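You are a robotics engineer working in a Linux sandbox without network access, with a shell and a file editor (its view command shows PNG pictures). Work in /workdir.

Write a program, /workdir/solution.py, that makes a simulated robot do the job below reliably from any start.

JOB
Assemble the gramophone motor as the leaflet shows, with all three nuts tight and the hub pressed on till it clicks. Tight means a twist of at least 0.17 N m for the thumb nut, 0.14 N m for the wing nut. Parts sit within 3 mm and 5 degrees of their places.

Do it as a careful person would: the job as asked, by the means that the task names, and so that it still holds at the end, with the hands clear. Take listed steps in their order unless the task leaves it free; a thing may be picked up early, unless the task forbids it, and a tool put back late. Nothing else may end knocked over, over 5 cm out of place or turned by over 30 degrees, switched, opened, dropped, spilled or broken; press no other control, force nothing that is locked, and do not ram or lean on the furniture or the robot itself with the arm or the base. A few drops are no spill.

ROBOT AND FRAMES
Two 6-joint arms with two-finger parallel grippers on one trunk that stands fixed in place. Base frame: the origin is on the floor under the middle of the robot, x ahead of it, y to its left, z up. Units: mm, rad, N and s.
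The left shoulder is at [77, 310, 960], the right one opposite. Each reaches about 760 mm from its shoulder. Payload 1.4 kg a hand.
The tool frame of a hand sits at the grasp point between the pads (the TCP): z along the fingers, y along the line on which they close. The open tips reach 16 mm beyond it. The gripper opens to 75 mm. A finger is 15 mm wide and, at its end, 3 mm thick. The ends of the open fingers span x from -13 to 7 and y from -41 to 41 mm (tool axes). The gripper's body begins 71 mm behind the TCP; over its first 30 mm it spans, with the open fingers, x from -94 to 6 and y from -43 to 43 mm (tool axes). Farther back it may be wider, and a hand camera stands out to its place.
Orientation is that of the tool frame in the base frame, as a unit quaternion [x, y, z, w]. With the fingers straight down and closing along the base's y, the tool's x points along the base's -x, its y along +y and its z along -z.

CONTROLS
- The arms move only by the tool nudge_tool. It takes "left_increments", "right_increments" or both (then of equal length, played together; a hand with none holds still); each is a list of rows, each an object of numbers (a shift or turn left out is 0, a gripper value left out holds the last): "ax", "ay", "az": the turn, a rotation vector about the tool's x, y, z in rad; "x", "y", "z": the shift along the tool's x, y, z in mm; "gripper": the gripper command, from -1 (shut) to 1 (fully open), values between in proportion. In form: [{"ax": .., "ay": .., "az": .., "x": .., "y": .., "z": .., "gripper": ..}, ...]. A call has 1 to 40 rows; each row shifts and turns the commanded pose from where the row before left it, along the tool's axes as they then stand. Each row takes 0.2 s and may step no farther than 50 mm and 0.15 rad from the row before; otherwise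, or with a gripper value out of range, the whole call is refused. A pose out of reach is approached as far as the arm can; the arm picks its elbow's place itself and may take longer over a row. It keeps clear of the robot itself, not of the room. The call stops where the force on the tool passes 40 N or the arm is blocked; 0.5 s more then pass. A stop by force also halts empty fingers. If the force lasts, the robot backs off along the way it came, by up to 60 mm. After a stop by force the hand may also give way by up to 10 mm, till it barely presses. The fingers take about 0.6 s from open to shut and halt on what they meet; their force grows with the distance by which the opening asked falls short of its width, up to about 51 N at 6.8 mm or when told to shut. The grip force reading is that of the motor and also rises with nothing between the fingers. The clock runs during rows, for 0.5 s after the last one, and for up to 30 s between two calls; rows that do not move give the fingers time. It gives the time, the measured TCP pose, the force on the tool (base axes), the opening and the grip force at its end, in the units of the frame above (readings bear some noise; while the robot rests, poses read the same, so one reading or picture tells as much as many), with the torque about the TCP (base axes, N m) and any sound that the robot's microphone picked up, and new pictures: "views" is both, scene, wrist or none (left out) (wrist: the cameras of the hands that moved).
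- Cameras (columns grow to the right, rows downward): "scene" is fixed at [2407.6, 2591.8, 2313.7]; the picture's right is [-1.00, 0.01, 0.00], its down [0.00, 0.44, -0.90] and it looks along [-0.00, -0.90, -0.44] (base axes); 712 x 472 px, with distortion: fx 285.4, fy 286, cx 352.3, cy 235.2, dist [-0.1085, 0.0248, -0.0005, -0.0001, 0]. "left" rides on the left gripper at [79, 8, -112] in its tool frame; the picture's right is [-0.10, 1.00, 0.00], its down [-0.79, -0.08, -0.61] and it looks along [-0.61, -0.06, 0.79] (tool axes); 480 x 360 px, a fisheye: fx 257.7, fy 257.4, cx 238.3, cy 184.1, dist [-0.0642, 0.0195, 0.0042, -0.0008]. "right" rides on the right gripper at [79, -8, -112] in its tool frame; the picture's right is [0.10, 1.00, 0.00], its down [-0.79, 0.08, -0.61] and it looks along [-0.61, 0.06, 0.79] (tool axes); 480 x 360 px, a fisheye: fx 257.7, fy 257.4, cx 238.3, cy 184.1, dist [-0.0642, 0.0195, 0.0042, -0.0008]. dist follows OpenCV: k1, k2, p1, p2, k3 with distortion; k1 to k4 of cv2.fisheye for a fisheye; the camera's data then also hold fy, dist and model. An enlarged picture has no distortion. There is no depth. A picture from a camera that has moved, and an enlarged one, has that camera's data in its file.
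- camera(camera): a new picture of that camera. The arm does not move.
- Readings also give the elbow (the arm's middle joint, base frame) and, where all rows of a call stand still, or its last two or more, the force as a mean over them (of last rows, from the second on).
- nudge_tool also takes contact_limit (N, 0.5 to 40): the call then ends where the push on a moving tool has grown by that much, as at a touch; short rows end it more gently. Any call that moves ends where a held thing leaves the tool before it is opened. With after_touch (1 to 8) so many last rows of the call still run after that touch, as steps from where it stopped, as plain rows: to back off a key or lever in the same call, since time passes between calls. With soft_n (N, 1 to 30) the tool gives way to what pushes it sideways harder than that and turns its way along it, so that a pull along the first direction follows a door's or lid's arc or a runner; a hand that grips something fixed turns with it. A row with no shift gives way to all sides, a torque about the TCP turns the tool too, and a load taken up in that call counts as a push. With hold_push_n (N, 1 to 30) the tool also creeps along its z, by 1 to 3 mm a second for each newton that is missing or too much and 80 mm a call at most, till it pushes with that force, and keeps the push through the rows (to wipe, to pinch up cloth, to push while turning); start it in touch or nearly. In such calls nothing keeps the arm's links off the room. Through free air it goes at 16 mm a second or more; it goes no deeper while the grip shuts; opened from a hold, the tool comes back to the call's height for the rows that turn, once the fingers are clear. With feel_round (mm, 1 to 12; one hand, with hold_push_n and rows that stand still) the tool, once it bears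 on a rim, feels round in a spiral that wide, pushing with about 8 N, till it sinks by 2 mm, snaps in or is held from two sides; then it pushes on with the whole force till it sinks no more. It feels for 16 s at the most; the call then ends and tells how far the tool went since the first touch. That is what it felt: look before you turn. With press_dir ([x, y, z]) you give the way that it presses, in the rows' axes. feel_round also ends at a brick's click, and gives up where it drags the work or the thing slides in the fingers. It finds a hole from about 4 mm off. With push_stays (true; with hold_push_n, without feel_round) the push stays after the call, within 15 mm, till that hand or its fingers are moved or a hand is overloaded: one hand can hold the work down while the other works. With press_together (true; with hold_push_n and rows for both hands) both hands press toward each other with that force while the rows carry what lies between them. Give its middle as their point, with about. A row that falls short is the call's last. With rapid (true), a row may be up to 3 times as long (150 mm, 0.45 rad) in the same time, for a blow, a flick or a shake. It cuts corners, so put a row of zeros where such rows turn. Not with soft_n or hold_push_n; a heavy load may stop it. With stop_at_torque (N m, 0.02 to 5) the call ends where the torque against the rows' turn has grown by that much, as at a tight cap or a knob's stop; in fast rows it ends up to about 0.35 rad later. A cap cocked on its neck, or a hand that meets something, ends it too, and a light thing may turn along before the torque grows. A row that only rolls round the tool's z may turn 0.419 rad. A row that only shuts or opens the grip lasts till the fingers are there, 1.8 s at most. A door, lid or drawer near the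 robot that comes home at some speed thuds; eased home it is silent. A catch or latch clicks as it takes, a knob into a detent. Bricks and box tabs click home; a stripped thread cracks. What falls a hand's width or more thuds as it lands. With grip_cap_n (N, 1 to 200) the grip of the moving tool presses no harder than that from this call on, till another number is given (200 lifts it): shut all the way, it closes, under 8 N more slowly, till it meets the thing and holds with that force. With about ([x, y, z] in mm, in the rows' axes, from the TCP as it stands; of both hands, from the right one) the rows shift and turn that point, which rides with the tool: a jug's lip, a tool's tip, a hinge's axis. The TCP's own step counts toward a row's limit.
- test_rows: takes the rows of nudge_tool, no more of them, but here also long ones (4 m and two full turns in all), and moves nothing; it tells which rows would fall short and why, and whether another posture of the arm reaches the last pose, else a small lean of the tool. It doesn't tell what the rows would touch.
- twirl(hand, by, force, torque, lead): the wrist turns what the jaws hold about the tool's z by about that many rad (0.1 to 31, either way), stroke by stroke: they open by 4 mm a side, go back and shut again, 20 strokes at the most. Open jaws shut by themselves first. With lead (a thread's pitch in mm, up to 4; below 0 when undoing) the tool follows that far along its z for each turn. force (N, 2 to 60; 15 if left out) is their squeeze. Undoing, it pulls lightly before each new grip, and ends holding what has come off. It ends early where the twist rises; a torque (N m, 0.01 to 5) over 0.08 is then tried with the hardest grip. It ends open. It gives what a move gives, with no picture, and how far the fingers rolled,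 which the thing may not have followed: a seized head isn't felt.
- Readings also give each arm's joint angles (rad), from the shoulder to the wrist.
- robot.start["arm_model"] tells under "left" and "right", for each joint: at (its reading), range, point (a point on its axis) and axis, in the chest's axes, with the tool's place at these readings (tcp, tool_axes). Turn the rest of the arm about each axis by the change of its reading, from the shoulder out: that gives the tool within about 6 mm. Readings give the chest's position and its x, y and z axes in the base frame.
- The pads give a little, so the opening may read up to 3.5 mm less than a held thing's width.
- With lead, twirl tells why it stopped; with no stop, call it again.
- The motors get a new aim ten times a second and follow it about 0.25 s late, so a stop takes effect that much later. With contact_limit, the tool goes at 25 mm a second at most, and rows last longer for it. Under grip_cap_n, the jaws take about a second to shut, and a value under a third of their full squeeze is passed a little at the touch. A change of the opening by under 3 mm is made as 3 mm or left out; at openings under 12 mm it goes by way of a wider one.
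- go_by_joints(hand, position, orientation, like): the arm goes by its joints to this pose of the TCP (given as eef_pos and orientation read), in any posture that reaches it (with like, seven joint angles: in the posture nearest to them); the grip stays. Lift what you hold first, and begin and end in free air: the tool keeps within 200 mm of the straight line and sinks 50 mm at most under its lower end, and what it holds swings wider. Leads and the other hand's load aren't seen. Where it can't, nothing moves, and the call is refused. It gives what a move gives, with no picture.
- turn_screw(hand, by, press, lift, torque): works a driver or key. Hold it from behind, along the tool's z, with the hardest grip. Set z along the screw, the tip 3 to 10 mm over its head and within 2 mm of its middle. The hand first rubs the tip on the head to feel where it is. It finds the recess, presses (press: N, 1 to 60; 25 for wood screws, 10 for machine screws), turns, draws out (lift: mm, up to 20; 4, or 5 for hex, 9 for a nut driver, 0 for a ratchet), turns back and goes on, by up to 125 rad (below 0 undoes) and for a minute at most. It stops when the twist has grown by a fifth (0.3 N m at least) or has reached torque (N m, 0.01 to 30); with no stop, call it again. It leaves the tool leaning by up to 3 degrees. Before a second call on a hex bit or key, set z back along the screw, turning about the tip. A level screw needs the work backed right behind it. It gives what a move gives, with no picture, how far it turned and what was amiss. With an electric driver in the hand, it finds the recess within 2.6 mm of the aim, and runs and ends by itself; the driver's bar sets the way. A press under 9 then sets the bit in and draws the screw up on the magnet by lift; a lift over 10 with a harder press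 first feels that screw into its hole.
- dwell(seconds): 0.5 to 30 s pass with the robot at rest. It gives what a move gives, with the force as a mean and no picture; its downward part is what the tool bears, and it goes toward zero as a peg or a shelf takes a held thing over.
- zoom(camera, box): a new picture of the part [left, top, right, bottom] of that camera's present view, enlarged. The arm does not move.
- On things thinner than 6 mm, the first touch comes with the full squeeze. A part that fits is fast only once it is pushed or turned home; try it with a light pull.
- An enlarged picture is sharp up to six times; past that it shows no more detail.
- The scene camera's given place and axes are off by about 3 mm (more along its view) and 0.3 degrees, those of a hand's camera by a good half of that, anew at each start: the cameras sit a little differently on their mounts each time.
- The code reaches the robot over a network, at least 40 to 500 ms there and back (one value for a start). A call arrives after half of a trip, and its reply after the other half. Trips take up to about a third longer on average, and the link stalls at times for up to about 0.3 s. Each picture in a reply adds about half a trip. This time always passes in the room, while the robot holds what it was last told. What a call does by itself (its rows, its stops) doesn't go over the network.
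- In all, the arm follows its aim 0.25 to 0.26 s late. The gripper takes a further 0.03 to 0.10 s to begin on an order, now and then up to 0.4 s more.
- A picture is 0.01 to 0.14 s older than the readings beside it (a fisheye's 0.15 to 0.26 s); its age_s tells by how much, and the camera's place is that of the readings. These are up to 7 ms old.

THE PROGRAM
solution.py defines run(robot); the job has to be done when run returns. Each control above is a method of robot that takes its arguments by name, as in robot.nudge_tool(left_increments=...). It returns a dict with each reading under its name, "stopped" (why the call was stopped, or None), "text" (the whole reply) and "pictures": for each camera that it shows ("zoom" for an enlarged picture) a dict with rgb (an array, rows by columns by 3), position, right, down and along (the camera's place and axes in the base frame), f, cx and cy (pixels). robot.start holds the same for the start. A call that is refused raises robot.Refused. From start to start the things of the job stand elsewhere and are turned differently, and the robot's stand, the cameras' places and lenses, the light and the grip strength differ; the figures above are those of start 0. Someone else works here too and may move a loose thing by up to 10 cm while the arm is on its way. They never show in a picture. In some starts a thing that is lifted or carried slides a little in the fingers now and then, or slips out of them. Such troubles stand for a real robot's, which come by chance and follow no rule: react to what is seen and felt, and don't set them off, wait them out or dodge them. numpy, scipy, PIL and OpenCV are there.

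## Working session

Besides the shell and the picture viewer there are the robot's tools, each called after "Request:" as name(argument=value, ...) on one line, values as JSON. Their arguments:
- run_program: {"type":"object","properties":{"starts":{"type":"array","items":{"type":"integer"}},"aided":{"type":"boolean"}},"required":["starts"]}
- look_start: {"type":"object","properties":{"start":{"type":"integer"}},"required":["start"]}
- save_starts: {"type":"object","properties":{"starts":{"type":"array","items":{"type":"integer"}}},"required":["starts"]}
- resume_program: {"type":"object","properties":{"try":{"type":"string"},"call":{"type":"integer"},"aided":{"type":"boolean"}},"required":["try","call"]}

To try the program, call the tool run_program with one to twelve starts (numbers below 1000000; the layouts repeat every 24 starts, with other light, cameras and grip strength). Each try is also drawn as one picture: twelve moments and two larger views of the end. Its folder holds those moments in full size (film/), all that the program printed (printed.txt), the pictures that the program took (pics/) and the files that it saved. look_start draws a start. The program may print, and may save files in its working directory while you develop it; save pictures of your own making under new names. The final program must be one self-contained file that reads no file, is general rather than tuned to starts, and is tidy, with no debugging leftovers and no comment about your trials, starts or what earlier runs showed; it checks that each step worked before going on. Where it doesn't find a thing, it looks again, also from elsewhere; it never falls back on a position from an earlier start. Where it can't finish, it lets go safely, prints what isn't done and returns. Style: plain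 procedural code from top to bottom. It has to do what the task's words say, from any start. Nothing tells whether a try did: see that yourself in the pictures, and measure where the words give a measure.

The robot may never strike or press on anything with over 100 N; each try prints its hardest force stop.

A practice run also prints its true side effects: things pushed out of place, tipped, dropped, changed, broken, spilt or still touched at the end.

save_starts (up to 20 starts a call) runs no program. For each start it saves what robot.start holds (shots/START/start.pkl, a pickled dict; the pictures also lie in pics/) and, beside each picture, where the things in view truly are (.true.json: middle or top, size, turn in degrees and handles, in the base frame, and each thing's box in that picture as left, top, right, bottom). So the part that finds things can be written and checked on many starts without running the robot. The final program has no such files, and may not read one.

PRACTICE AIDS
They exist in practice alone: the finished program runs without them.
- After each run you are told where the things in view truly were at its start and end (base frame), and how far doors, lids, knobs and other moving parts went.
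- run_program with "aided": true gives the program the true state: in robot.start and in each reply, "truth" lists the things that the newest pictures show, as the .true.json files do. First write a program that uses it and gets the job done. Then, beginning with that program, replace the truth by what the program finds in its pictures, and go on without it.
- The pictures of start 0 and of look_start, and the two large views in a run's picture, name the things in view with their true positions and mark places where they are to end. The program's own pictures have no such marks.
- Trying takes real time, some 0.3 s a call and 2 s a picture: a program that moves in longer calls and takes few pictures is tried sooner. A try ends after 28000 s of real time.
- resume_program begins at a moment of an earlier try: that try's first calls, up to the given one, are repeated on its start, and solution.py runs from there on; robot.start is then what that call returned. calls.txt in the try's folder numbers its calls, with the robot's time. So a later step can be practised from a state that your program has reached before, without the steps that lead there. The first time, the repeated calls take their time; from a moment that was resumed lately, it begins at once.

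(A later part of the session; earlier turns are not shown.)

```bash
cd /workdir && cat src/70_handling.py src/devhook.py src/exp13.py src/exp16.py src/exp17.py src/exp18.py src/exp19.py
```

```text
# ---------------------------------------------------------------- looking at parts

def blockers_of(name):
    return standing_things([name])


def refit(hand, name, reach):
    """Looks at a part that lies within reach mm of where it was seen. Tells whether it is there."""
    thing, blockers = job.things[name], blockers_of(name)
    view = look(hand, middle_of(thing.solid, thing.pose), size_of(thing.solid) + 2 * reach + 15)
    guess = sweep(view, thing.solid, [thing.pose], reach, 0.5, blockers)[0]
    result = fit([view], thing.solid, guess, (3, 3, 1.5, 0.01, 0.01, 0.05), blockers=blockers, search=2, prior=thing.pose)
    if result.score > 0.4:
        thing.pose = result.pose
    return result.score > 0.4


def refit_held():
    """Measures how the part sits in the fingers. Tells whether it was seen there. A picture tells
    little about its distance, so it is taken to have stayed in place unless it plainly has not."""
    held, pads = job.held, np.array([0, 0, 10.0])
    m = job.things[held.name].solid
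    view = in_tool_frame(look(held.hand, middle_of(m, tool_pose(held.hand) @ held.pose), size_of(m) + 25))
    free = fit([view], m, held.pose, (3, 0.7, 3, 0.01, 0.1, 0.02), pivot=pads, search=2.5)
    firm = fit([view], m, free.pose, (0.2, 0.2, 0.2, 0.002, 0.003, 0.02), pivot=pads, search=1, prior=held.pose)
    result = firm if firm.score > free.score - 0.06 else free
    if result.score > 0.3:
        held.pose = result.pose
    return result.score > 0.3


def bed_offset(hand, point, before=None):
    """Where the bed truly lies in the frame that the readings give, as seen around a point.
    before is what a picture from nearly the same place has shown."""
    view = look(hand, point * [0.8, 0.7, 0.6], 220)
    held = [] if job.held is None else [(swollen(job.things[job.held.name].solid, 1.5), view.tool @ job.held.pose)]
    if before is None:
        before = np.eye(4)
        result = thorough_fit([view], assembly(), before, (3, 3, 3, 0.01, 0.01, 0.01), [(0, 4, 0), (4, 0, 0)],
                              pivot=point, blockers=held, search=2.5)
    else:
        result = fit([view], assembly(), before, (0.3, 0.3, 0.2, 0.001, 0.001, 0.002), pivot=point, blockers=held)
    return result.pose if result.score > 0.35 else before


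# ---------------------------------------------------------------- taking and putting

def holds(hand, width):
    return -5 < gap_of(hand) - width < 3


def take(name, move):
    """Grips the part and lifts it. Tells whether that worked."""
    thing, hand = job.things[name], move.hand
    thing.pose = move.start
    travel(hand, shift(0, 0, 45) @ thing.pose @ move.grip, gap=move.width + 20)
    if not refit(hand, name, 6):
        return False
    glide(hand, [shift(0, 0, 5) @ thing.pose @ move.grip], stride=14, gap=move.width + 14)
    if not refit(hand, name, 3):
        return False
    for _ in range(4):
        steer(hand, thing.pose @ move.grip, gain=0.8)
        if (abs(miss_of(hand, thing.pose @ move.grip)[:3]) < (1.5, 1.5, max(1, move.bite / 5))).all():
            break
    set_gap(hand, 0)
    grasp = tool_pose(hand)
    within = inv(grasp) @ thing.pose
    job.held = SimpleNamespace(hand=hand, name=name, pose=shift(0, -apply(within, move.centre)[1], 0) @ within,
                               width=move.width)
    thing.pose = None
    glide(hand, [grasp, shift(0, 0, 45) @ grasp], stride=9)
    return holds(hand, move.width)


def height_over(hand, goal):
    return -miss_of(hand, goal)[2]


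def touch_down(goal, rise):
    """Lowers the held part squarely till it is on its post or bears on the tip. Tells if it went on."""
    hand, depth = job.held.hand, np.clip(rise / 4, 4, 7)
    for _ in range(5):
        steer(hand, level_with(hand, goal), drop=np.clip(height_over(hand, goal) - rise - 2.5, 0.3, 6))
        if np.linalg.norm(miss_of(hand, goal)[:2]) < 0.7 and height_over(hand, goal) < rise + 5:
            break
    steer(hand, level_with(hand, goal), drop=max(height_over(hand, goal) - rise + depth, 3), push=1.5, stride=3)
    return height_over(hand, goal) < rise - depth


def thread_on(seat, rise, bed):
    """Brings the held part onto its post. Gives the tool's pose for the seat, or None if it did not go on.
    Where a small part bears on the tip, both are equally far from the camera, so a picture shows the miss."""
    held, hand = job.held, job.held.hand
    tip, small = seat[:3, 3] + rise * UP, size_of(job.things[held.name].solid) < 150
    steer(hand, shift(0, 0, rise + 9) @ bed @ seat @ inv(held.pose), gain=0.8)
    bed = bed_offset(hand, tip, bed)
    place = bed @ seat
    ray = unit(tip - apply(tool_pose(hand), mount_of(hand)[:3, 3]))
    ahead = unit(ray * [1, 1, 0])
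    for along, across in ((0, 0), (0, 0), (1.3, 0), (-1.3, 0), (0, 0), (0, 1.3), (0, -1.3), (2.6, 0), (-2.6, 0)):
        offset = along * ahead + across * np.cross(UP, ahead)
        goal = pose(p=offset) @ place @ inv(held.pose)
        if touch_down(goal, rise):
            return goal
        refit_held()
        T = tool_pose(hand) @ held.pose
        miss = untwist(shift(0, 0, rise) @ bed_offset(hand, tip, bed) @ seat @ inv(T), T[:3, 3])
        miss[:3] += offset - small * np.clip(miss[2] / ray[2], -5, 5) * ray
        height = small * np.clip(T[2, 3] - place[2, 3] - rise + 0.5, -2, 3)
        place = twist(np.r_[0.7 * np.clip(miss[:2], -4, 4), height, 0, 0, 0.7 * miss[5]], place[:3, 3]) @ place
        glide(hand, [tool_pose(hand), shift(0, 0, 12 + 5 * (not small)) @ tool_pose(hand)], stride=5)
    return None


def wiggle(hand, point, turn):
    """Rocks the hand a little about a point, and turns it to and fro about the upright there."""
    A, pivot = job.aims[hand], apply(job.read_poses[hand] @ inv(tool_pose(hand)), point)
    phases = np.arange(1, 9) * np.pi / 4
    send(hand, [twist(np.r_[0, 0, 0, 0.012 * out[:2], turn * out[1]], pivot) @ A for out in spokes(phases)] + [A])


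def lower(goal):
    """Lowers the held part along its post till it bears. Tells how far it is then above the goal."""
    hand, round_part = job.held.hand, len(job.things[job.held.name].turns) > 2
    glide(hand, [level_with(hand, goal), goal], stride=6, push=1.5)
    for push in (3, 5, 7):
        if height_over(hand, goal) < 1.5:
            break
        send(hand, steps_between(job.aims[hand], aim_for(hand, goal, push), 4))
        if height_over(hand, goal) > 1.5:
            wiggle(hand, apply(tool_pose(hand), job.held.pose[:3, 3]), 0.1 if round_part else 0.01)
    return height_over(hand, goal)


def put(name, seat):
    """Threads the held part onto its post and lowers it to its seat."""
    thing, held, hand = job.things[name], job.held, job.held.hand
    aside = -55 if name == 'bridge' else 0
    travel(hand, shift(aside, 0, thing.rise + 14) @ seat @ inv(held.pose))
    refit_held()
    bed = bed_offset(hand, seat[:3, 3] + thing.rise * UP)
    if aside:
        glide(hand, [shift(0, 0, thing.rise + 14) @ bed @ seat @ inv(held.pose)], stride=12)
    goal = thread_on(seat, thing.rise, bed)
    return goal is not None and lower(goal) < 3


def set_down(name, T):
    """Lowers the held part to the board, about as the pose T says."""
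    held, hand = job.held, job.held.hand
    travel(hand, shift(0, 0, 25) @ T @ inv(held.pose))
    refit_held()
    goal = T @ inv(held.pose)
    goal = shift(0, 0, BOARD_TOP - apply(goal, carried_points(hand))[:, 2].min()) @ goal
    steer(hand, shift(0, 0, 5) @ goal, gain=1, stride=6)
    steer(hand, level_with(hand, goal), drop=5 - miss_of(hand, goal)[2], stride=3)


def let_go(T):
    """Opens the fingers just enough, and lifts the hand off the part, which is left at T."""
    held, job.held = job.held, None
    job.things[held.name].pose = T
    glide(held.hand, [tool_pose(held.hand)], stride=15)
    set_gap(held.hand, held.width + 9)
    glide(held.hand, [shift(0, 0, 45) @ tool_pose(held.hand)], stride=10)
# ======== DEV HOOK ========
import pickle, time, os, sys
np.set_printoptions(precision=2, suppress=True, linewidth=200)
DEV = SimpleNamespace(calls=0, moves=[], n=0, t0=time.time(), last=None, pics=[])
class Spy:
    def __init__(s, r): s.r = r; s.start = r.start; s.Refused = r.Refused
    def __getattr__(s, name):
        def f(**k):
            DEV.calls += 1; rep = getattr(s.r, name)(**k); DEV.last = rep
            if name not in ('zoom', 'camera', 'test_rows'):
                DEV.moves.append(dict(call=DEV.calls, name=name, args=k, rep={a: b for a, b in rep.items() if a not in ('pictures', 'truth')}))
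                if rep.get('stopped'): say('STOPPED', rep['stopped'])
            return rep
        return f
def say(*a):
    print(f"[{DEV.calls} t={job.reading['clock']:.0f} r={time.time()-DEV.t0:.0f}]", *a, flush=True)
def overlay(view, items, text='', k=2, blockers=()):
    im = cv2.resize((255 * (view.rgb[:, :, ::-1] / 255.) ** 0.75).astype(np.uint8), None, fx=k, fy=k, interpolation=cv2.INTER_CUBIC)
    for i, (m, T) in enumerate(items):
        e = outline(view, m, T, [o for j, o in enumerate(items) if j != i] + list(blockers), spacing=4)
        if not len(e): continue
        for p, w in zip(in_picture(view, e, T)[0], matches(view, e, T, 1.3)[2]):
            cv2.circle(im, tuple(np.round(((p + 0.5) * k - 0.5) * 8).astype(int)), 9, (0, 255, 0) if w > 0.3 else (255, 0, 255), -1, cv2.LINE_AA, 3)
    im = np.ascontiguousarray(im[::-1, ::-1]); DEV.n += 1
    cv2.putText(im, f'{DEV.n} c{DEV.calls} {text}', (5, 32), 0, 1.1, (0, 0, 255), 2)
    cv2.imwrite(f'ov_{DEV.n:03d}.jpg', im, [cv2.IMWRITE_JPEG_QUALITY, 80]); return DEV.n
def mm_deg(x): return np.asarray(x) * [1, 1, 1, 1 / DEG, 1 / DEG, 1 / DEG]
_note_sight = note_sight
def note_sight(view, f, rounds=1):
    n = overlay(view, [(assembly(), f.pose)], 'bed')
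    _note_sight(view, f, rounds)
    h, q, cam, piv, w = job.sights[-1]
    say(f'ov{n} sight {h} score {f.score:.2f} off', mm_deg(untwist(f.pose, f.pivot)), 'resid', mm_deg(untwist(true_camera(h, q, estimate(h)) @ inv(cam), piv)))
_hand_view = hand_view
def reading_pose(h): return job.read_poses[h]
def hand_view(hand, picture, rgb, f, centre):
    v = _hand_view(hand, picture, rgb, f, centre)
    DEV.pics.append(dict(call=DEV.calls, hand=hand, rgb=rgb, f=f, centre=centre, camera=v.camera, tool=v.tool, joints=v.joints, gap=gap_of(hand)))
    return v
def checkpoint(tag):
    job.dev_calls = DEV.calls
    pickle.dump({k: v for k, v in vars(job).items() if k not in ('robot', 'reading')}, open(f'state_{DEV.calls:04d}_{tag}.pkl', 'wb'))
    say('checkpoint', tag)
def restore(robot, blob):
    import base64, zlib
    vars(job).update(pickle.loads(zlib.decompress(base64.b64decode(blob)))); job.robot = robot; note_reading(robot.start); DEV.calls = job.dev_calls
def dump():
    pickle.dump(dict(moves=DEV.moves, pics=DEV.pics), open('log.pkl', 'wb'))
def slack(h): return (aim_for(h, tool_pose(h)) - job.aims[h])[2, 3]
def F(h): return np.array(job.reading[h+'_ft_force'])
def wrapfn(name, after):
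    g = globals()
    if name not in g: return
    f = g[name]
    def w(*a, **k):
        r = f(*a, **k); after(r, *a, **k); return r
    g[name] = w
def _after_steer(r, h, goal, drop=0.0, **k):
    DEV.goal = goal
    say(f'  steer drop {drop:.1f} miss', mm_deg(miss_of(h, goal)).round(1), f'z {tool_pose(h)[2,3]:.1f} slack {slack(h):.1f} Fz {F(h)[2]}')
wrapfn('steer', _after_steer)
_fit = fit
def fit(views, m, T, *a, **k):
    r = _fit(views, m, T, *a, **k); DEV.fit = (views[0], m, k.get('prior') if k.get('prior') is not None else T, r, k.get('blockers', ())); return r
_tfit = thorough_fit
def thorough_fit(views, m, T, *a, **k):
    r = _tfit(views, m, T, *a, **k); DEV.fit = (views[0], m, k.get('prior') if k.get('prior') is not None else T, r, k.get('blockers', ())); return r
def lag_weight(h):
    q = reading_joints(h); th = job.things[job.held.name]; p = middle_of(th.solid, job.held.pose)
    z = np.array([apply(forward(h, q + dq), p)[2] for dq in np.vstack([np.zeros(6), 1e-5 * np.eye(6)])]); g = (z[1:] - z[0]) / 1e-5 / STIFFNESS
    lag = backward(h, job.aims[h]) - q; w = 1 / np.array([3, 8, 8, 8, 4, 4]) ** 2
    return (g * w) @ lag / ((g * w) @ g)
def _after_travel(r, h, goal, *a, **k):
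    say('  travel miss', mm_deg(miss_of(h, goal)).round(1), 'F', F(h), 'gap', gap_of(h), f'weight {lag_weight(h):.1f}' if job.held else '')
wrapfn('travel', _after_travel)
def _after_take(r, name, mv):
    if job.held: say('  took', r, 'gap', gap_of(mv.hand), 'F', F(mv.hand), f'weight {lag_weight(mv.hand):.1f}')
wrapfn('take', _after_take)
def _show(tag):
    def after(res, *a, **k):
        v, m, T, r, bl = DEV.fit
        n = overlay(v, [(m, r.pose)], tag + ' ' + ' '.join(x for x in a if isinstance(x, str)), blockers=bl)
        DEV.pics[-1].update(tag=tag, args=[x for x in a if isinstance(x, str)], fit=r.pose, held=job.held and (job.held.name, job.held.pose), ov=n)
        say(f'ov{n}', tag, *[x for x in a if isinstance(x, str)], f'score {r.score:.2f}/{r.total:.0f} moved', mm_deg(untwist(r.pose @ inv(T), r.pivot)).round(1))
    return after
for _n in ('refit', 'refit_held', 'bed_offset'): wrapfn(_n, _show(_n))
def refresh_parts():
    fresh = make_parts()
    for n in fresh:
        fresh[n].pose, fresh[n].fixed = job.things[n].pose, job.things[n].fixed
    job.things.update(fresh); job.things['surroundings'].solid = make_surroundings()
    job.things['bed'].solid = make_bed()
    for t in job.things.values(): t.solid.inset = 0.25
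wrapfn('wiggle', lambda r, h, *a: say(f'  wiggled z {tool_pose(h)[2,3]:.1f} slack {slack(h):.1f}'))
wrapfn('lower', lambda r, *a: say(f'  lowered, height {r:.1f}'))
wrapfn('scrub', lambda r, h: say('  scrubbed', mm_deg(miss_of(h, DEV.goal)).round(1), f'z {tool_pose(h)[2,3]:.1f} slack {slack(h):.1f}'))
wrapfn('touch_down', lambda r, *a: say('  touch_down', r, 'goal', a[0][:3,3]))
def run(robot):
    restore(Spy(robot), STATE)
    try:
        refresh_parts()
        for n in list(make_parts())[:8]:
          th=job.things[n]
          if th.fixed: continue
          for k in range(3):
            if job.held is None:
                mv=plan_move(n)
                if mv is None: say('NO MOVE',n); return
                say('=====',n,mv.hand,'cost %.2f'%mv.cost,'staging' if mv.rest is not None else '','yaw',round(heading(mv.start)/DEG),round(heading(mv.goal)/DEG))
                if not take(n,mv): say('take failed',gap_of(mv.hand)); return
                if mv.rest is not None: set_down(n,mv.goal); let_go(mv.rest); continue
                job.mv=mv; checkpoint('held')
            else: mv=job.mv
            if not put(n,mv.goal): say('put failed'); checkpoint('fail'); refit_held(); bed_offset(mv.hand,mv.goal[:3,3]); return
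            let_go(mv.goal); refit(mv.hand,n,3); th.pose=mv.goal; th.fixed=True; checkpoint(n.replace(' ','_')); break
        sight_bed(mv.hand,5)
    finally:
        dump()
def truth_of(word, near):
    t = DEV.last.get('truth'); t = t['things'] if isinstance(t, dict) else t
    c = [x for x in t if word in x['name']]
    return min(c, key=lambda x: np.linalg.norm(np.array(x['centre'])[:2] - near)) if c else None
def tq(h):
    q=reading_joints(h); lag=DEV.aim-q
    extra={k:v for k,v in job.reading.items() if not k.startswith(('left','right','chest')) and k not in('text','pictures','truth','clock')}
    return f"tq {job.reading[h+'_wrist_torque']} lag {lag/DEG} q6 {q[5]/DEG:.1f} gap {gap_of(h)} grip {job.reading[h+'_gripper_force']} {extra}"
def play(hand, steps, **o):
    rows=[]; A=job.aims[hand]
    for s in steps:
        if np.ndim(s)==0: rows.append({'gripper': float(np.clip(2*s/FULL_GAP-1,-1,1))})
        else: s=within_limits(hand,s); rows.append(row_between(A,s)); A=s
    note_reading(job.robot.nudge_tool(**{hand+'_increments':rows},**o)); DEV.aim=backward(hand,A)
    job.aims[hand]=job.read_poses[hand] if job.reading['stopped'] else A
    return job.reading['stopped']
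def run(robot):
    restore(Spy(robot), STATE)
    try:
        refresh_parts()
        n='left thumb nut'; th=job.things[n]; hand='left'
        G=inv(job.held.pose); mid=bearing(hand, th.seat[:3,3]); job.held=None
        z=91.0
        at=lambda a,z: shift(-1,100.8,z-1.5)@spin(mid+a)@G
        now=lambda: wrap(heading(tool_pose(hand)@inv(G))-mid)
        def arc(a,b,z0,z1,step=0.38):
            k=int(np.ceil(abs(b-a)/step)); return [aim_for(hand,at(x,y)) for x,y in zip(np.linspace(a,b,k+1),np.linspace(z0,z1,k+1))][1:]
        H=105*DEG
        for s in range(13):
            back=arc(now(),H,z,z)
            stop=play(hand,[31]+back+[back[-1]],rapid=True,grip_cap_n=12)
            say('back', mm_deg(miss_of(hand, at(H,z))))
            stop=play(hand,[0]+arc(H,-H,z,z-0.6),rapid=True,stop_at_torque=0.1)
            z-=0.55
            say('turned', now()/DEG, mm_deg(miss_of(hand, at(now(),z))), tq(hand))
            look(hand, th.seat[:3,3], 50); t=truth_of('thumb nut',[465,65]); say(t['centre'],t['yaw'],t['tilt'])
            if stop and t['centre'][2]<846.5: break
        job.G,job.mid,job.z=G,mid,z
        checkpoint('seated')
    finally:
        dump()
def truth_of(word, near):
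    t = DEV.last.get('truth'); t = t['things'] if isinstance(t, dict) else t
    c = [x for x in t if word in x['name']]
    return min(c, key=lambda x: np.linalg.norm(np.array(x['centre'])[:2] - near)) if c else None
def tq(h):
    q=reading_joints(h); lag=DEV.aim-q
    extra={k:v for k,v in job.reading.items() if not k.startswith(('left','right','chest')) and k not in('text','pictures','truth','clock')}
    return f"tq {job.reading[h+'_wrist_torque']} lag {lag/DEG} q6 {q[5]/DEG:.1f} gap {gap_of(h)} grip {job.reading[h+'_gripper_force']} {extra}"
def play(hand, steps, **o):
    rows=[]; A=job.aims[hand]
    for s in steps:
        if np.ndim(s)==0: rows.append({'gripper': float(np.clip(2*s/FULL_GAP-1,-1,1))})
        else: s=within_limits(hand,s); rows.append(row_between(A,s)); A=s
    note_reading(job.robot.nudge_tool(**{hand+'_increments':rows},**o)); DEV.aim=backward(hand,A)
    job.aims[hand]=job.read_poses[hand] if job.reading['stopped'] else A
    return job.reading['stopped']
def run(robot):
    restore(Spy(robot), STATE)
    try:
        n='left thumb nut'; th=job.things[n]; hand='left'
        G,mid=job.G,job.mid
        at=lambda a,z: shift(0,100.3,z)@spin(mid+a)@G
        now=lambda: wrap(heading(tool_pose(hand)@inv(G))-mid)
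        play(hand,[31],grip_cap_n=200)
        glide(hand,[at(-20*DEG,87),at(0,87)]); steer(hand,at(0,86.5))
        play(hand,[0]); A=job.aims[hand]; piv=apply(job.read_poses[hand]@inv(tool_pose(hand)),(0,100.3,90))
        for d in (0,1,2,3,4,6,8,11,14,18,22,27,32,40):
            play(hand,[twist(np.r_[0,0,0,0,0,-d*DEG],piv)@A])
            s=tq(hand).replace("'head pan, tilt': [0.072, 0.998]",'')
            look(hand, th.seat[:3,3], 50); t=truth_of('thumb nut',[465,65]); say(d,s,t['yaw'],t['centre'])
    finally:
        dump()
def truth_of(word, near):
    t = DEV.last.get('truth'); t = t['things'] if isinstance(t, dict) else t
    c = [x for x in t if word in x['name']]
    return min(c, key=lambda x: np.linalg.norm(np.array(x['centre'])[:2] - near)) if c else None
def tq(h):
    q=reading_joints(h); lag=DEV.aim-q
    extra={k:v for k,v in job.reading.items() if not k.startswith(('left','right','chest')) and k not in('text','pictures','truth','clock')}
    return f"tq {job.reading[h+'_wrist_torque']} lag {lag/DEG} q6 {q[5]/DEG:.1f} gap {gap_of(h)} grip {job.reading[h+'_gripper_force']} {extra}"
def play(hand, steps, **o):
    rows=[]; A=job.aims[hand]
    for s in steps:
        if np.ndim(s)==0: rows.append({'gripper': float(np.clip(2*s/FULL_GAP-1,-1,1))})
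        else: s=within_limits(hand,s); rows.append(row_between(A,s)); A=s
    note_reading(job.robot.nudge_tool(**{hand+'_increments':rows},**o)); DEV.aim=backward(hand,A)
    job.aims[hand]=job.read_poses[hand] if job.reading['stopped'] else A
    return job.reading['stopped']
def run(robot):
    restore(Spy(robot), STATE)
    try:
        refresh_parts()
        th=job.things['left thumb nut']; th.pose=th.seat; th.fixed=True; hand='left'
        play(hand,[33],grip_cap_n=200)
        glide(hand,[shift(0,0,45)@tool_pose(hand)],stride=10)
        job.things['pawl'].pose=pose(rot([0,0,31*DEG]),job.things['pawl'].pose[:3,3])@shift(-7.5,0,0)
        for n in ('pawl','ratchet','hub'):
          th=job.things[n]
          for k in range(3):
            mv=plan_move(n)
            if mv is None: say('NO MOVE',n); return
            say('=====',n,mv.hand,'cost %.2f'%mv.cost,'staging' if mv.rest is not None else '','yaw',round(heading(mv.start)/DEG),round(heading(mv.goal)/DEG),'lean',angle_between(mv.grip[:3,2],-UP)/DEG)
            if not take(n,mv): say('take failed',gap_of(mv.hand)); return
            if mv.rest is not None: set_down(n,mv.goal); let_go(mv.rest); continue
            job.mv=mv; checkpoint('held')
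            if n=='hub': break
            if not put(n,mv.goal): say('put failed'); checkpoint('fail'); refit_held(); bed_offset(mv.hand,mv.goal[:3,3]); return
            let_go(mv.goal); refit(mv.hand,n,3); th.pose=mv.goal; th.fixed=True; checkpoint(n.replace(' ','_')); break
        hand=mv.hand; seat=mv.goal
        travel(hand, shift(0, 0, th.rise + 14) @ seat @ inv(job.held.pose))
        refit_held()
        bed = bed_offset(hand, seat[:3, 3] + th.rise * UP)
        steer(hand, shift(0, 0, th.rise + 9) @ bed @ seat @ inv(job.held.pose), gain=0.8)
        bed = bed_offset(hand, seat[:3, 3] + th.rise * UP, bed)
        goal=bed @ seat @ inv(job.held.pose)
        touch_down(goal, th.rise); job.goal=goal; checkpoint('hubtouch')
        for push in (2,4,7,10,14,18,22,26):
            T=level_with(hand,goal)
            send(hand, steps_between(job.aims[hand], aim_for(hand, T, push), 6))
            say(push, mm_deg(miss_of(hand,goal)), F(hand), job.reading['text'].split('head pan')[1][20:])
            look(hand, seat[:3,3], 90); say(truth_of('hub',[465,-66]))
            if 'click' in job.reading['text']: break
    finally:
        dump()
def run(robot):
    begin(Spy(robot)); data=[]
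    tr={}
    def note():
        t = DEV.last.get('truth') if DEV.last else robot.start['truth']; t = t['things'] if isinstance(t, dict) else t
        for x in t: tr[(x['name'],round(x['centre'][0]/8),round(x['centre'][1]/8))]=x
        return t
    note()
    try:
        for hand,spots in (('left',[(-110,220),(10,270),(170,280),(140,80),(-110,30)]),('right',[(65,-260),(-110,-230),(-110,-30)])):
            calibrate(hand)
            for x,y in spots:
                look_over(hand,x,y)
                v=wide_look(hand); raw=DEV.last['pictures'][hand]['rgb']; t=note()
                say('lookout',x,y,'cam',v.camera[:3,3],'lean',angle_between(v.tool[:3,2],-UP)/DEG)
                DEV.pics[-1].update(tag='wide',raw=raw,rgb=None,spot=(x,y)); w=len(DEV.pics)-1
                Y0=next(a['centre'][1] for a in tr.values() if a['name']=='motor bed')
                for a in t:
                    if not any(k in a['name'] for k in ('barrel','ratchet','hub','nut','pawl')): continue
                    p=np.array(a['centre'])-[465,Y0,752]
                    if np.hypot(p[0]-x,p[1]-y)<150 and in_sight(v,p[None])[0]:
                        look(hand,p,110); DEV.pics[-1].update(tag='part',truth=a,p=p,wide=w)
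                if (x,y) in ((10,270),(65,-260)): look(hand,np.array([x,y,20.]),300); DEV.pics[-1].update(tag='big',spot=(x,y))
        job.truth=list(tr.values()); checkpoint('cal')
    finally:
        DEV.pics=[p for p in DEV.pics if p.get('tag') in('wide','part','big')]; dump()
```

```bash
cd /workdir && cat tmp/dev.py tmp/plan2.py tmp/lay.py tmp/mont.py; python3 tmp/lay.py | head -80; ls runs | tail; ls runs/030_start17 | head -40
```

```text
import sys,pickle,time,json,glob
for _f in sorted(glob.glob('/workdir/src/[1-8][0-9]_*.py')): exec(compile(open(_f).read(),_f,'exec'))
np.set_printoptions(precision=2,suppress=True,linewidth=200)
def cam_pose(p):
    u,_,vt=np.linalg.svd(np.array([p['right'],p['down'],p['along']],float).T); return pose(u@vt,p['position'])
def rpose(r,h): return pose(Rotation.from_quat(r[h+'_orientation']).as_matrix(),r[h+'_eef_pos'])
def pview(p,cam=None): return make_view(p['rgb'],p['f'],(p['cx'],p['cy']),cam_pose(p) if cam is None else cam)
def sheet(ims,cols,out,w=None):
    w=w or ims[0].shape[1]
    ims=[cv2.resize(np.ascontiguousarray(i),(w,w*i.shape[0]//i.shape[1]),interpolation=cv2.INTER_AREA) for i in ims]
    H=max(i.shape[0] for i in ims); ims=[np.vstack([i,np.zeros((H-i.shape[0],w,3),np.uint8)]) for i in ims]
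    while len(ims)%cols: ims.append(np.zeros_like(ims[0]))
    cv2.imwrite(out,np.vstack([np.hstack(ims[i:i+cols]) for i in range(0,len(ims),cols)]))
def draw(view,items,k=2,text='',gamma=0.75,blockers=()):
    im=cv2.resize((255*(view.rgb[:,:,::-1]/255.)**gamma).astype(np.uint8),None,fx=k,fy=k,interpolation=cv2.INTER_CUBIC)
    for i,(m,T) in enumerate(items):
        e=outline(view,m,T,[o for j,o in enumerate(items) if j!=i]+list(blockers),spacing=4)
        if not len(e): continue
        uv=in_picture(view,e,T)[0]; w=matches(view,e,T,1.3)[2]
        for p,ww in zip(uv,w): cv2.circle(im,tuple(np.round(((p+0.5)*k-0.5)*8).astype(int)),8,(0,255,0) if ww>0.3 else (255,0,255),-1,cv2.LINE_AA,3)
    im=np.ascontiguousarray(im[::-1,::-1]); cv2.putText(im,text,(5,30),0,1,(0,0,255),2); return im
def bundle(build,g,free,views,Ts,widths=(5,4,3,2,1.5,1.3,1.3),gs=1.0,spread=(3,3,3,.03,.03,.03),group=None,blockers=None,pivots=None):
    """geometry fit; Ts are poses per group"""
    global steps_along
    g=dict(g); g0=dict(g); group=group or list(range(len(views))); T0=list(Ts); Ts=list(Ts); nf=len(free); orig=steps_along
    for width in widths:
        rec=[]
        def record(L): rec.append(orig(L)); return rec[-1]
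        steps_along=record; m=build(g); ms=[]
        for k in free:
            it=iter(rec); steps_along=lambda L: next(it); ms.append(build({**g,k:g[k]+0.01}))
        steps_along=orig
        m.edges[:,TOOTH]=np.arange(len(m.edges))
        H=np.zeros((nf+6*len(Ts),)*2); b=np.zeros(len(H)); sc=[]
        for i,v in enumerate(views):
            T=Ts[group[i]]; e=outline(v,m,T,blockers[i] if blockers else ())
            if len(e)<5: continue
            idx=e[:,TOOTH].astype(int); slope,r,w=matches(v,e,T,width); sc.append(w.mean()); w=w*e[:,CREASE]/(width+.5)**2
            J=np.zeros((len(e),len(H))); radial=unit(e[:,POINT]-m.edges[idx,POINT])
            for j,mm in enumerate(ms):
                d=mm.edges[idx,POINT]-m.edges[idx,POINT]+radial*(abs(mm.edges[idx,LIMB])-abs(m.edges[idx,LIMB]))[:,None]
                J[:,j]=((d@T[:3,:3].T)*slope).sum(1)/0.01
            piv=T0[group[i]][:3,3] if pivots is None else pivots[group[i]]
            J[:,nf+6*group[i]:nf+6*group[i]+6]=np.c_[slope,np.cross(apply(T,e[:,POINT])-piv,slope)]
            H+=J.T@(J*w[:,None]); b+=J.T@(w*r)
        W=np.r_[np.full(nf,1/gs**2),np.tile(1/np.square(spread),len(Ts))]
        P=[T0[i][:3,3] if pivots is None else pivots[i] for i in range(len(Ts))]
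        b-=W*np.concatenate([[g[k]-g0[k] for k in free]]+[untwist(T@inv(t0),p) for T,t0,p in zip(Ts,T0,P)])
        H+=np.diag(W); x=np.linalg.solve(H,b)
        for j,k in enumerate(free): g[k]+=x[j]
        Ts=[twist(x[nf+6*i:nf+6*i+6],P[i])@T for i,T in enumerate(Ts)]
    sd=np.sqrt(np.diag(np.linalg.inv(H)))
    print(' '.join(f'{k}={g[k]:.2f}({sd[j]:.2f})' for j,k in enumerate(free)),'score',np.round(np.mean(sc),2))
    return g,Ts
def undist(p,f=600,c=(240,240),n=480):
    u,v=np.meshgrid(np.arange(n),np.arange(n)); P=np.stack([(u-c[0])/f,(v-c[1])/f,np.ones_like(u)],-1).reshape(1,-1,3)
    K=np.array([[p['f'],0,p['cx']],[0,p['fy'],p['cy']],[0,0,1]])
    uv=cv2.fisheye.projectPoints(P,np.zeros(3),np.zeros(3),K,np.array(p['dist'][:4],float))[0].reshape(n,n,2).astype(np.float32)
    return dict(p,rgb=cv2.remap(p['rgb'],uv,None,cv2.INTER_CUBIC),f=f,cx=c[0],cy=c[1])
exec(open('/workdir/tmp/dev.py').read())
S=pickle.load(open('/workdir/runs/009_start1/state_0038_cal.pkl','rb'))
PEGS={'left pillar':(-40,60),'right pillar':(-40,0),'second wheel':(40,75),'governor':(40,-5),'spindle':(40,-75),'brake':(-35,-65)}
NAMES={'spring barrel':'barrel','pawl':'pawl','ratchet wheel':'ratchet','wing nut':'wing nut','turntable hub':'hub','motor bridge':'bridge'}
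def setup(s):
    vars(job).update(pickle.loads(pickle.dumps(S)))
    T=json.load(open(f'/workdir/shots/{s}/pics/000_left.true.json'))['things']
    Y0=[t for t in T if t['name']=='motor bridge'][0]['centre'][1]-268; O=np.array([465,Y0,752])
    job.first_guess=shift(0,-35-Y0,0)@job.first_guess; job.sights=[]; job.bases={h:arm_base(h,estimate(h)) for h in HANDS}
    job.things.update(make_parts()); job.things['surroundings'].solid=make_surroundings(); P=shift(65,-260,0)
    job.things['peg board']=SimpleNamespace(solid=make_peg_board(),pose=P,fixed=False)
    for n,p in PEGS.items(): job.things[n].pose=P@shift(*p,8)
    nuts=sorted([t for t in T if t['name']=='thumb nut'],key=lambda t:-t['centre'][1])
    for t in T:
        n=NAMES.get(t['name']) or (['left thumb nut','right thumb nut'][nuts.index(t)] if t in nuts else None)
        if not n: continue
        th=job.things[n]; tilt=t['tilt']*DEG; c=np.array(t['centre'])-O
        if n=='wing nut': R=spin((t['yaw']+90)*DEG)@pose(rot([0,tilt,0]))
        elif n=='pawl': R=spin((t['yaw']-90)*DEG)@pose(rot([tilt,0,0]))
        elif n=='bridge': R=np.eye(4)
        else: R=pose(rot([0,tilt*np.sign(c[0]),0]))
        R=pose(p=c-middle_of(th.solid,R))@R
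        if n!='bridge': R=shift(0,0,-clearance(relief([(make_surroundings(),np.eye(4))],0),apply(R,np.vstack([corners_of(th.solid),th.solid.edges[::3,POINT]*[.9,.9,1]])))if tilt else 0)@R
        th.pose=R
    return Y0
if __name__=='__main__':
  for s in map(int,sys.argv[1:]):
    Y0=setup(s); out=[]; t=time.time()
    for n in make_parts():
        th=job.things[n]; txt=n.replace('left ','L').replace('right ','R')[:6]
        for k in range(5):
            mv=plan_move(n)
            if mv is None: txt+=' NONE'; break
            lean=lambda T: round(np.degrees(np.arctan2(-(T@mv.grip)[2,0],-(T@mv.grip)[2,2])))
            txt+=f' {mv.hand[0]}{mv.cost:.1f}({lean(mv.start)},{lean(mv.goal)})' if (mv.cost>2.5 or k) else ''
            if mv.rest is None: break
            th.pose=mv.rest
        if ' ' in txt[6:] or '(' in txt or 'NONE' in txt: out.append(txt)
        th.pose=th.seat; th.fixed=True
    print(s,Y0,f'{time.time()-t:.0f}s',' | '.join(out),flush=True)
import json,glob
for s in range(40):
    t=json.load(open(f'shots/{s}/pics/000_left.true.json'))['things']
    out=[]
    for th in t:
        if th['name'] in('second wheel','governor','pillar','bridge rest','turntable spindle','speed brake'): continue
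        out.append(f"{th['name'][:5]}{th['name'][-2:]}{[int(x) for x in th['centre']]}y{int(th['yaw'])}t{th['tilt']}".replace(' ',''))
    if s<26: print(s,' '.join(out))
import sys,cv2,numpy as np
# usage: mont.py out cols width files...
out=sys.argv[1]; cols=int(sys.argv[2]); w=int(sys.argv[3]); fs=sys.argv[4:]
ims=[]
for f in fs:
    im=cv2.imread(f); h=int(im.shape[0]*w/im.shape[1]); im=cv2.resize(im,(w,h),interpolation=cv2.INTER_AREA if w<im.shape[1] else cv2.INTER_CUBIC)
    cv2.putText(im,f.split('/')[-1][:-4],(3,14),0,0.45,(0,0,255),1); ims.append(im)
H=max(i.shape[0] for i in ims)
ims=[np.vstack([i,np.zeros((H-i.shape[0],w,3),np.uint8)]) for i in ims]
while len(ims)%cols: ims.append(np.zeros_like(ims[0]))
cv2.imwrite(out,np.vstack([np.hstack(ims[i:i+cols]) for i in range(0,len(ims),cols)]))
0 sprinel[570,165,768]y-90t0 motorge[475,233,771]y-90t0 pawlwl[348,209,757]y122t0 ratchel[692,223,744]y-110t0 thumbut[395,201,759]y89t0 thumbut[331,-186,759]y10t0 wingut[340,34,760]y-109t90 turntub[622,67,768]y104t0 pegbrd[530,-295,767]y-90t0
1 sprinel[664,239,756]y113t0 motorge[475,233,771]y-90t0 pawlwl[361,141,757]y121t0 ratchel[558,176,756]y27t0 thumbut[344,-198,759]y-60t0 thumbut[367,208,759]y-106t0 wingut[314,-77,750]y-179t90 turntub[615,6,768]y-164t0 pegbrd[530,-295,767]y-90t0
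2 sprinel[623,223,768]y45t0 motorge[475,183,771]y-90t0 pawlwl[341,-14,757]y74t0 ratchel[593,44,756]y-95t0 thumbut[411,-416,759]y-180t0 thumbut[411,-297,759]y-51t0 wingut[391,87,760]y-32t90 turntub[594,-62,768]y-126t0 motored[465,-85,804]y-90t0 repaird[475,-85,746]y-90t0
3 sprinel[570,165,768]y-90t0 motorge[475,233,771]y-90t0 pawlwl[438,-280,757]y161t0 ratchel[700,216,744]y127t0 thumbut[413,145,759]y-148t0 thumbut[337,160,759]y165t0 wingut[396,262,760]y-128t90 turntub[555,301,768]y-33t0 pegbrd[530,-295,767]y-90t0
4 sprinel[651,140,763]y-109t12 motorge[475,133,771]y-90t0 pawlwl[341,-98,757]y-80t0 ratchel[542,34,756]y171t0 thumbut[422,-470,759]y100t0 thumbut[398,-413,759]y-27t0 wingut[390,159,760]y77t90 turntub[587,-78,768]y28t0 motored[465,-135,804]y-90t0
5 sprinel[570,115,768]y-90t0 motorge[475,183,771]y-90t0 pawlwl[311,-9,745]y88t0 ratchel[537,218,756]y5t0 thumbut[372,134,759]y75t0 thumbut[328,-47,759]y124t0 wingut[352,-225,760]y-26t90 turntub[594,-11,768]y95t0 pegbrd[530,-345,767]y-90t0
6 sprinel[574,250,768]y-11t0 motorge[475,283,771]y-90t0 pawlwl[311,13,743]y-77t90 ratchel[689,275,744]y91t0 thumbut[367,-255,759]y0t0 thumbut[313,177,750]y157t33 wingut[371,99,760]y-80t90 turntub[581,164,768]y-78t0 motored[465,15,804]y-90t0 repaird[475,15,746]y-90t0
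7 sprinel[599,173,768]y8t0 motorge[475,233,771]y-90t0 pawlwl[316,19,745]y81t90 ratchel[699,238,744]y111t0 thumbut[364,135,759]y-159t0 thumbut[409,-283,759]y-120t0 wingut[406,175,760]y-2t90 turntub[590,2,768]y57t0 motored[465,-35,804]y-90t0
8 sprinel[570,165,768]y-90t0 motorge[475,233,771]y-90t0 pawlwl[404,189,757]y-29t0 ratchel[555,300,756]y-121t0 thumbut[430,-353,759]y-115t0 thumbut[296,-253,747]y25t180 wingut[339,1,760]y-144t90 turntub[620,66,768]y-178t0 motored[465,-35,804]y-90t0
9 sprinel[570,165,768]y-90t0 motorge[475,233,771]y-90t0 pawlwl[370,135,757]y3t0 ratchel[745,270,744]y108t0 thumbut[395,-352,759]y158t0 thumbut[314,136,750]y12t32 wingut[354,-177,760]y-125t90 turntub[613,49,768]y-24t0 motored[465,-35,804]y-90t0
10 sprinel[601,170,768]y150t0 motorge[475,233,771]y-90t0 pawlwl[311,-188,745]y-146t0 ratchel[583,294,756]y17t0 thumbut[355,-186,759]y-142t0 thumbut[412,-356,759]y-109t0 wingut[309,-39,749]y-161t90 turntub[604,36,768]y-109t0 motored[465,-35,804]y-90t0
11 sprinel[668,274,756]y92t0 motorge[475,283,771]y-90t0 pawlwl[368,199,757]y100t0 ratchel[549,207,756]y25t0 thumbut[375,57,759]y-71t0 thumbut[326,10,759]y-167t0 wingut[361,279,760]y102t90 turntub[640,350,756]y-4t0 motored[465,15,804]y-90t0
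12 sprinel[651,207,763]y138t12 motorge[475,183,771]y-90t0 pawlwl[333,-203,757]y134t0 ratchel[548,140,756]y-134t0 thumbut[399,-323,759]y-12t0 thumbut[388,-277,759]y-153t0 wingut[315,105,750]y3t89 turntub[621,5,768]y-75t0 pegbrd[530,-345,767]y-90t0
13 sprinel[572,185,768]y44t0 motorge[475,233,771]y-90t0 pawlwl[378,-245,757]y-55t0 ratchel[601,26,756]y115t0 thumbut[412,253,759]y-28t0 thumbut[431,-284,759]y-73t0 wingut[353,182,760]y145t90 turntub[645,306,756]y-58t0 pegbrd[530,-295,767]y-90t0
14 sprinel[570,215,768]y-90t0 motorge[475,283,771]y-90t0 pawlwl[407,170,757]y56t0 ratchel[682,262,744]y86t0 thumbut[350,-122,759]y-19t0 thumbut[414,220,759]y35t0 wingut[345,18,760]y-109t90 turntub[588,30,768]y-84t0 pegbrd[530,-245,767]y-90t0
15 sprinel[668,251,756]y-97t0 motorge[475,233,771]y-90t0 pawlwl[375,-289,757]y180t0 ratchel[552,182,756]y90t0 thumbut[336,-157,759]y122t0 thumbut[427,-237,759]y9t0 wingut[331,-85,760]y65t90 turntub[604,-1,768]y-159t0 motored[465,-35,804]y-90t0
16 sprinel[596,240,768]y-122t0 motorge[475,333,771]y-90t0 pawlwl[397,393,757]y65t0 ratchel[619,396,756]y178t0 thumbut[334,-94,759]y97t0 thumbut[339,-198,759]y9t0 wingut[532,445,760]y-100t90 turntub[589,134,768]y-173t0 motored[465,65,804]y-90t0
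17 sprinel[585,179,768]y77t0 motorge[475,233,771]y-90t0 pawlwl[311,-191,745]y150t0 ratchel[638,296,751]y2t23 thumbut[313,-70,749]y165t28 thumbut[315,-113,751]y21t51 wingut[332,-27,760]y-164t90 turntub[575,65,768]y-90t0 motored[465,-35,804]y-90t0
18 sprinel[570,251,768]y135t0 motorge[475,333,771]y-90t0 pawlwl[341,-26,757]y169t0 ratchel[623,359,756]y-59t0 thumbut[384,243,759]y156t0 thumbut[364,-216,759]y149t0 wingut[352,143,760]y-11t90 turntub[616,149,768]y69t0 motored[465,65,804]y-90t0 repaird[475,65,746]y-90t0
19 sprinel[586,156,768]y-80t0 motorge[475,233,771]y-90t0 pawlwl[413,137,757]y-8t0 ratchel[598,298,756]y-13t0 thumbut[314,-82,750]y16t30 thumbut[334,-274,759]y6t0 wingut[403,188,760]y157t90 turntub[583,7,768]y178t0 motored[465,-35,804]y-90t0
20 sprinel[570,115,768]y-90t0 motorge[475,183,771]y-90t0 pawlwl[416,-367,757]y-180t0 ratchel[717,190,744]y-26t0 thumbut[326,-57,759]y-62t0 thumbut[390,87,759]y-85t0 wingut[318,-295,750]y136t74 turntub[572,-25,768]y-169t0 pegbrd[530,-345,767]y-90t0
21 sprinel[577,148,768]y17t0 motorge[475,233,771]y-90t0 pawlwl[310,-72,745]y-99t0 ratchel[576,282,756]y28t0 thumbut[412,-250,759]y44t0 thumbut[358,-280,759]y156t0 wingut[291,-177,747]y82t122 turntub[620,32,768]y-77t0 motored[465,-35,804]y-90t0
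22 sprinel[582,112,768]y129t0 motorge[475,233,771]y-90t0 pawlwl[314,-244,743]y-71t90 ratchel[637,235,751]y-139t24 thumbut[312,-23,747]y-179t0 thumbut[410,-259,759]y-45t0 wingut[314,87,750]y-151t99 turntub[609,-11,768]y138t0 motored[465,-35,804]y-90t0
23 sprinel[582,178,768]y2t0 motorge[475,233,771]y-90t0 pawlwl[311,0,745]y76t0 ratchel[565,255,756]y-90t0 thumbut[381,-217,759]y80t0 thumbut[376,128,759]y-50t0 wingut[344,-171,760]y175t90 turntub[580,34,768]y-15t0 motored[465,-35,804]y-90t0 repaird[475,-35,746]y-90t0
24 sprinel[570,165,768]y-90t0 motorge[475,233,771]y-90t0 pawlwl[348,209,757]y122t0 ratchel[692,223,744]y-110t0 thumbut[395,201,759]y89t0 thumbut[331,-186,759]y10t0 wingut[340,34,760]y-109t90 turntub[622,67,768]y104t0 pegbrd[530,-295,767]y-90t0
25 sprinel[664,239,756]y113t0 motorge[475,233,771]y-90t0 pawlwl[361,141,757]y121t0 ratchel[558,176,756]y27t0 thumbut[344,-198,759]y-60t0 thumbut[367,208,759]y-106t0 wingut[314,-77,750]y-179t90 turntub[615,6,768]y-164t0 pegbrd[530,-295,767]y-90t0
024_start1
025_start1
026_start1
027_start1
028_start1
029_start1
030_start17
030_start22
031_start16
031_start4
calls.txt
film
film.png
log.pkl
ov_001.jpg
ov_002.jpg
ov_003.jpg
ov_004.jpg
ov_005.jpg
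ov_006.jpg
ov_007.jpg
ov_008.jpg
ov_009.jpg
ov_010.jpg
ov_011.jpg
ov_012.jpg
ov_013.jpg
ov_014.jpg
ov_015.jpg
ov_016.jpg
ov_017.jpg
ov_018.jpg
pics
printed.txt
solution.py
state_0068_cal.pkl
```

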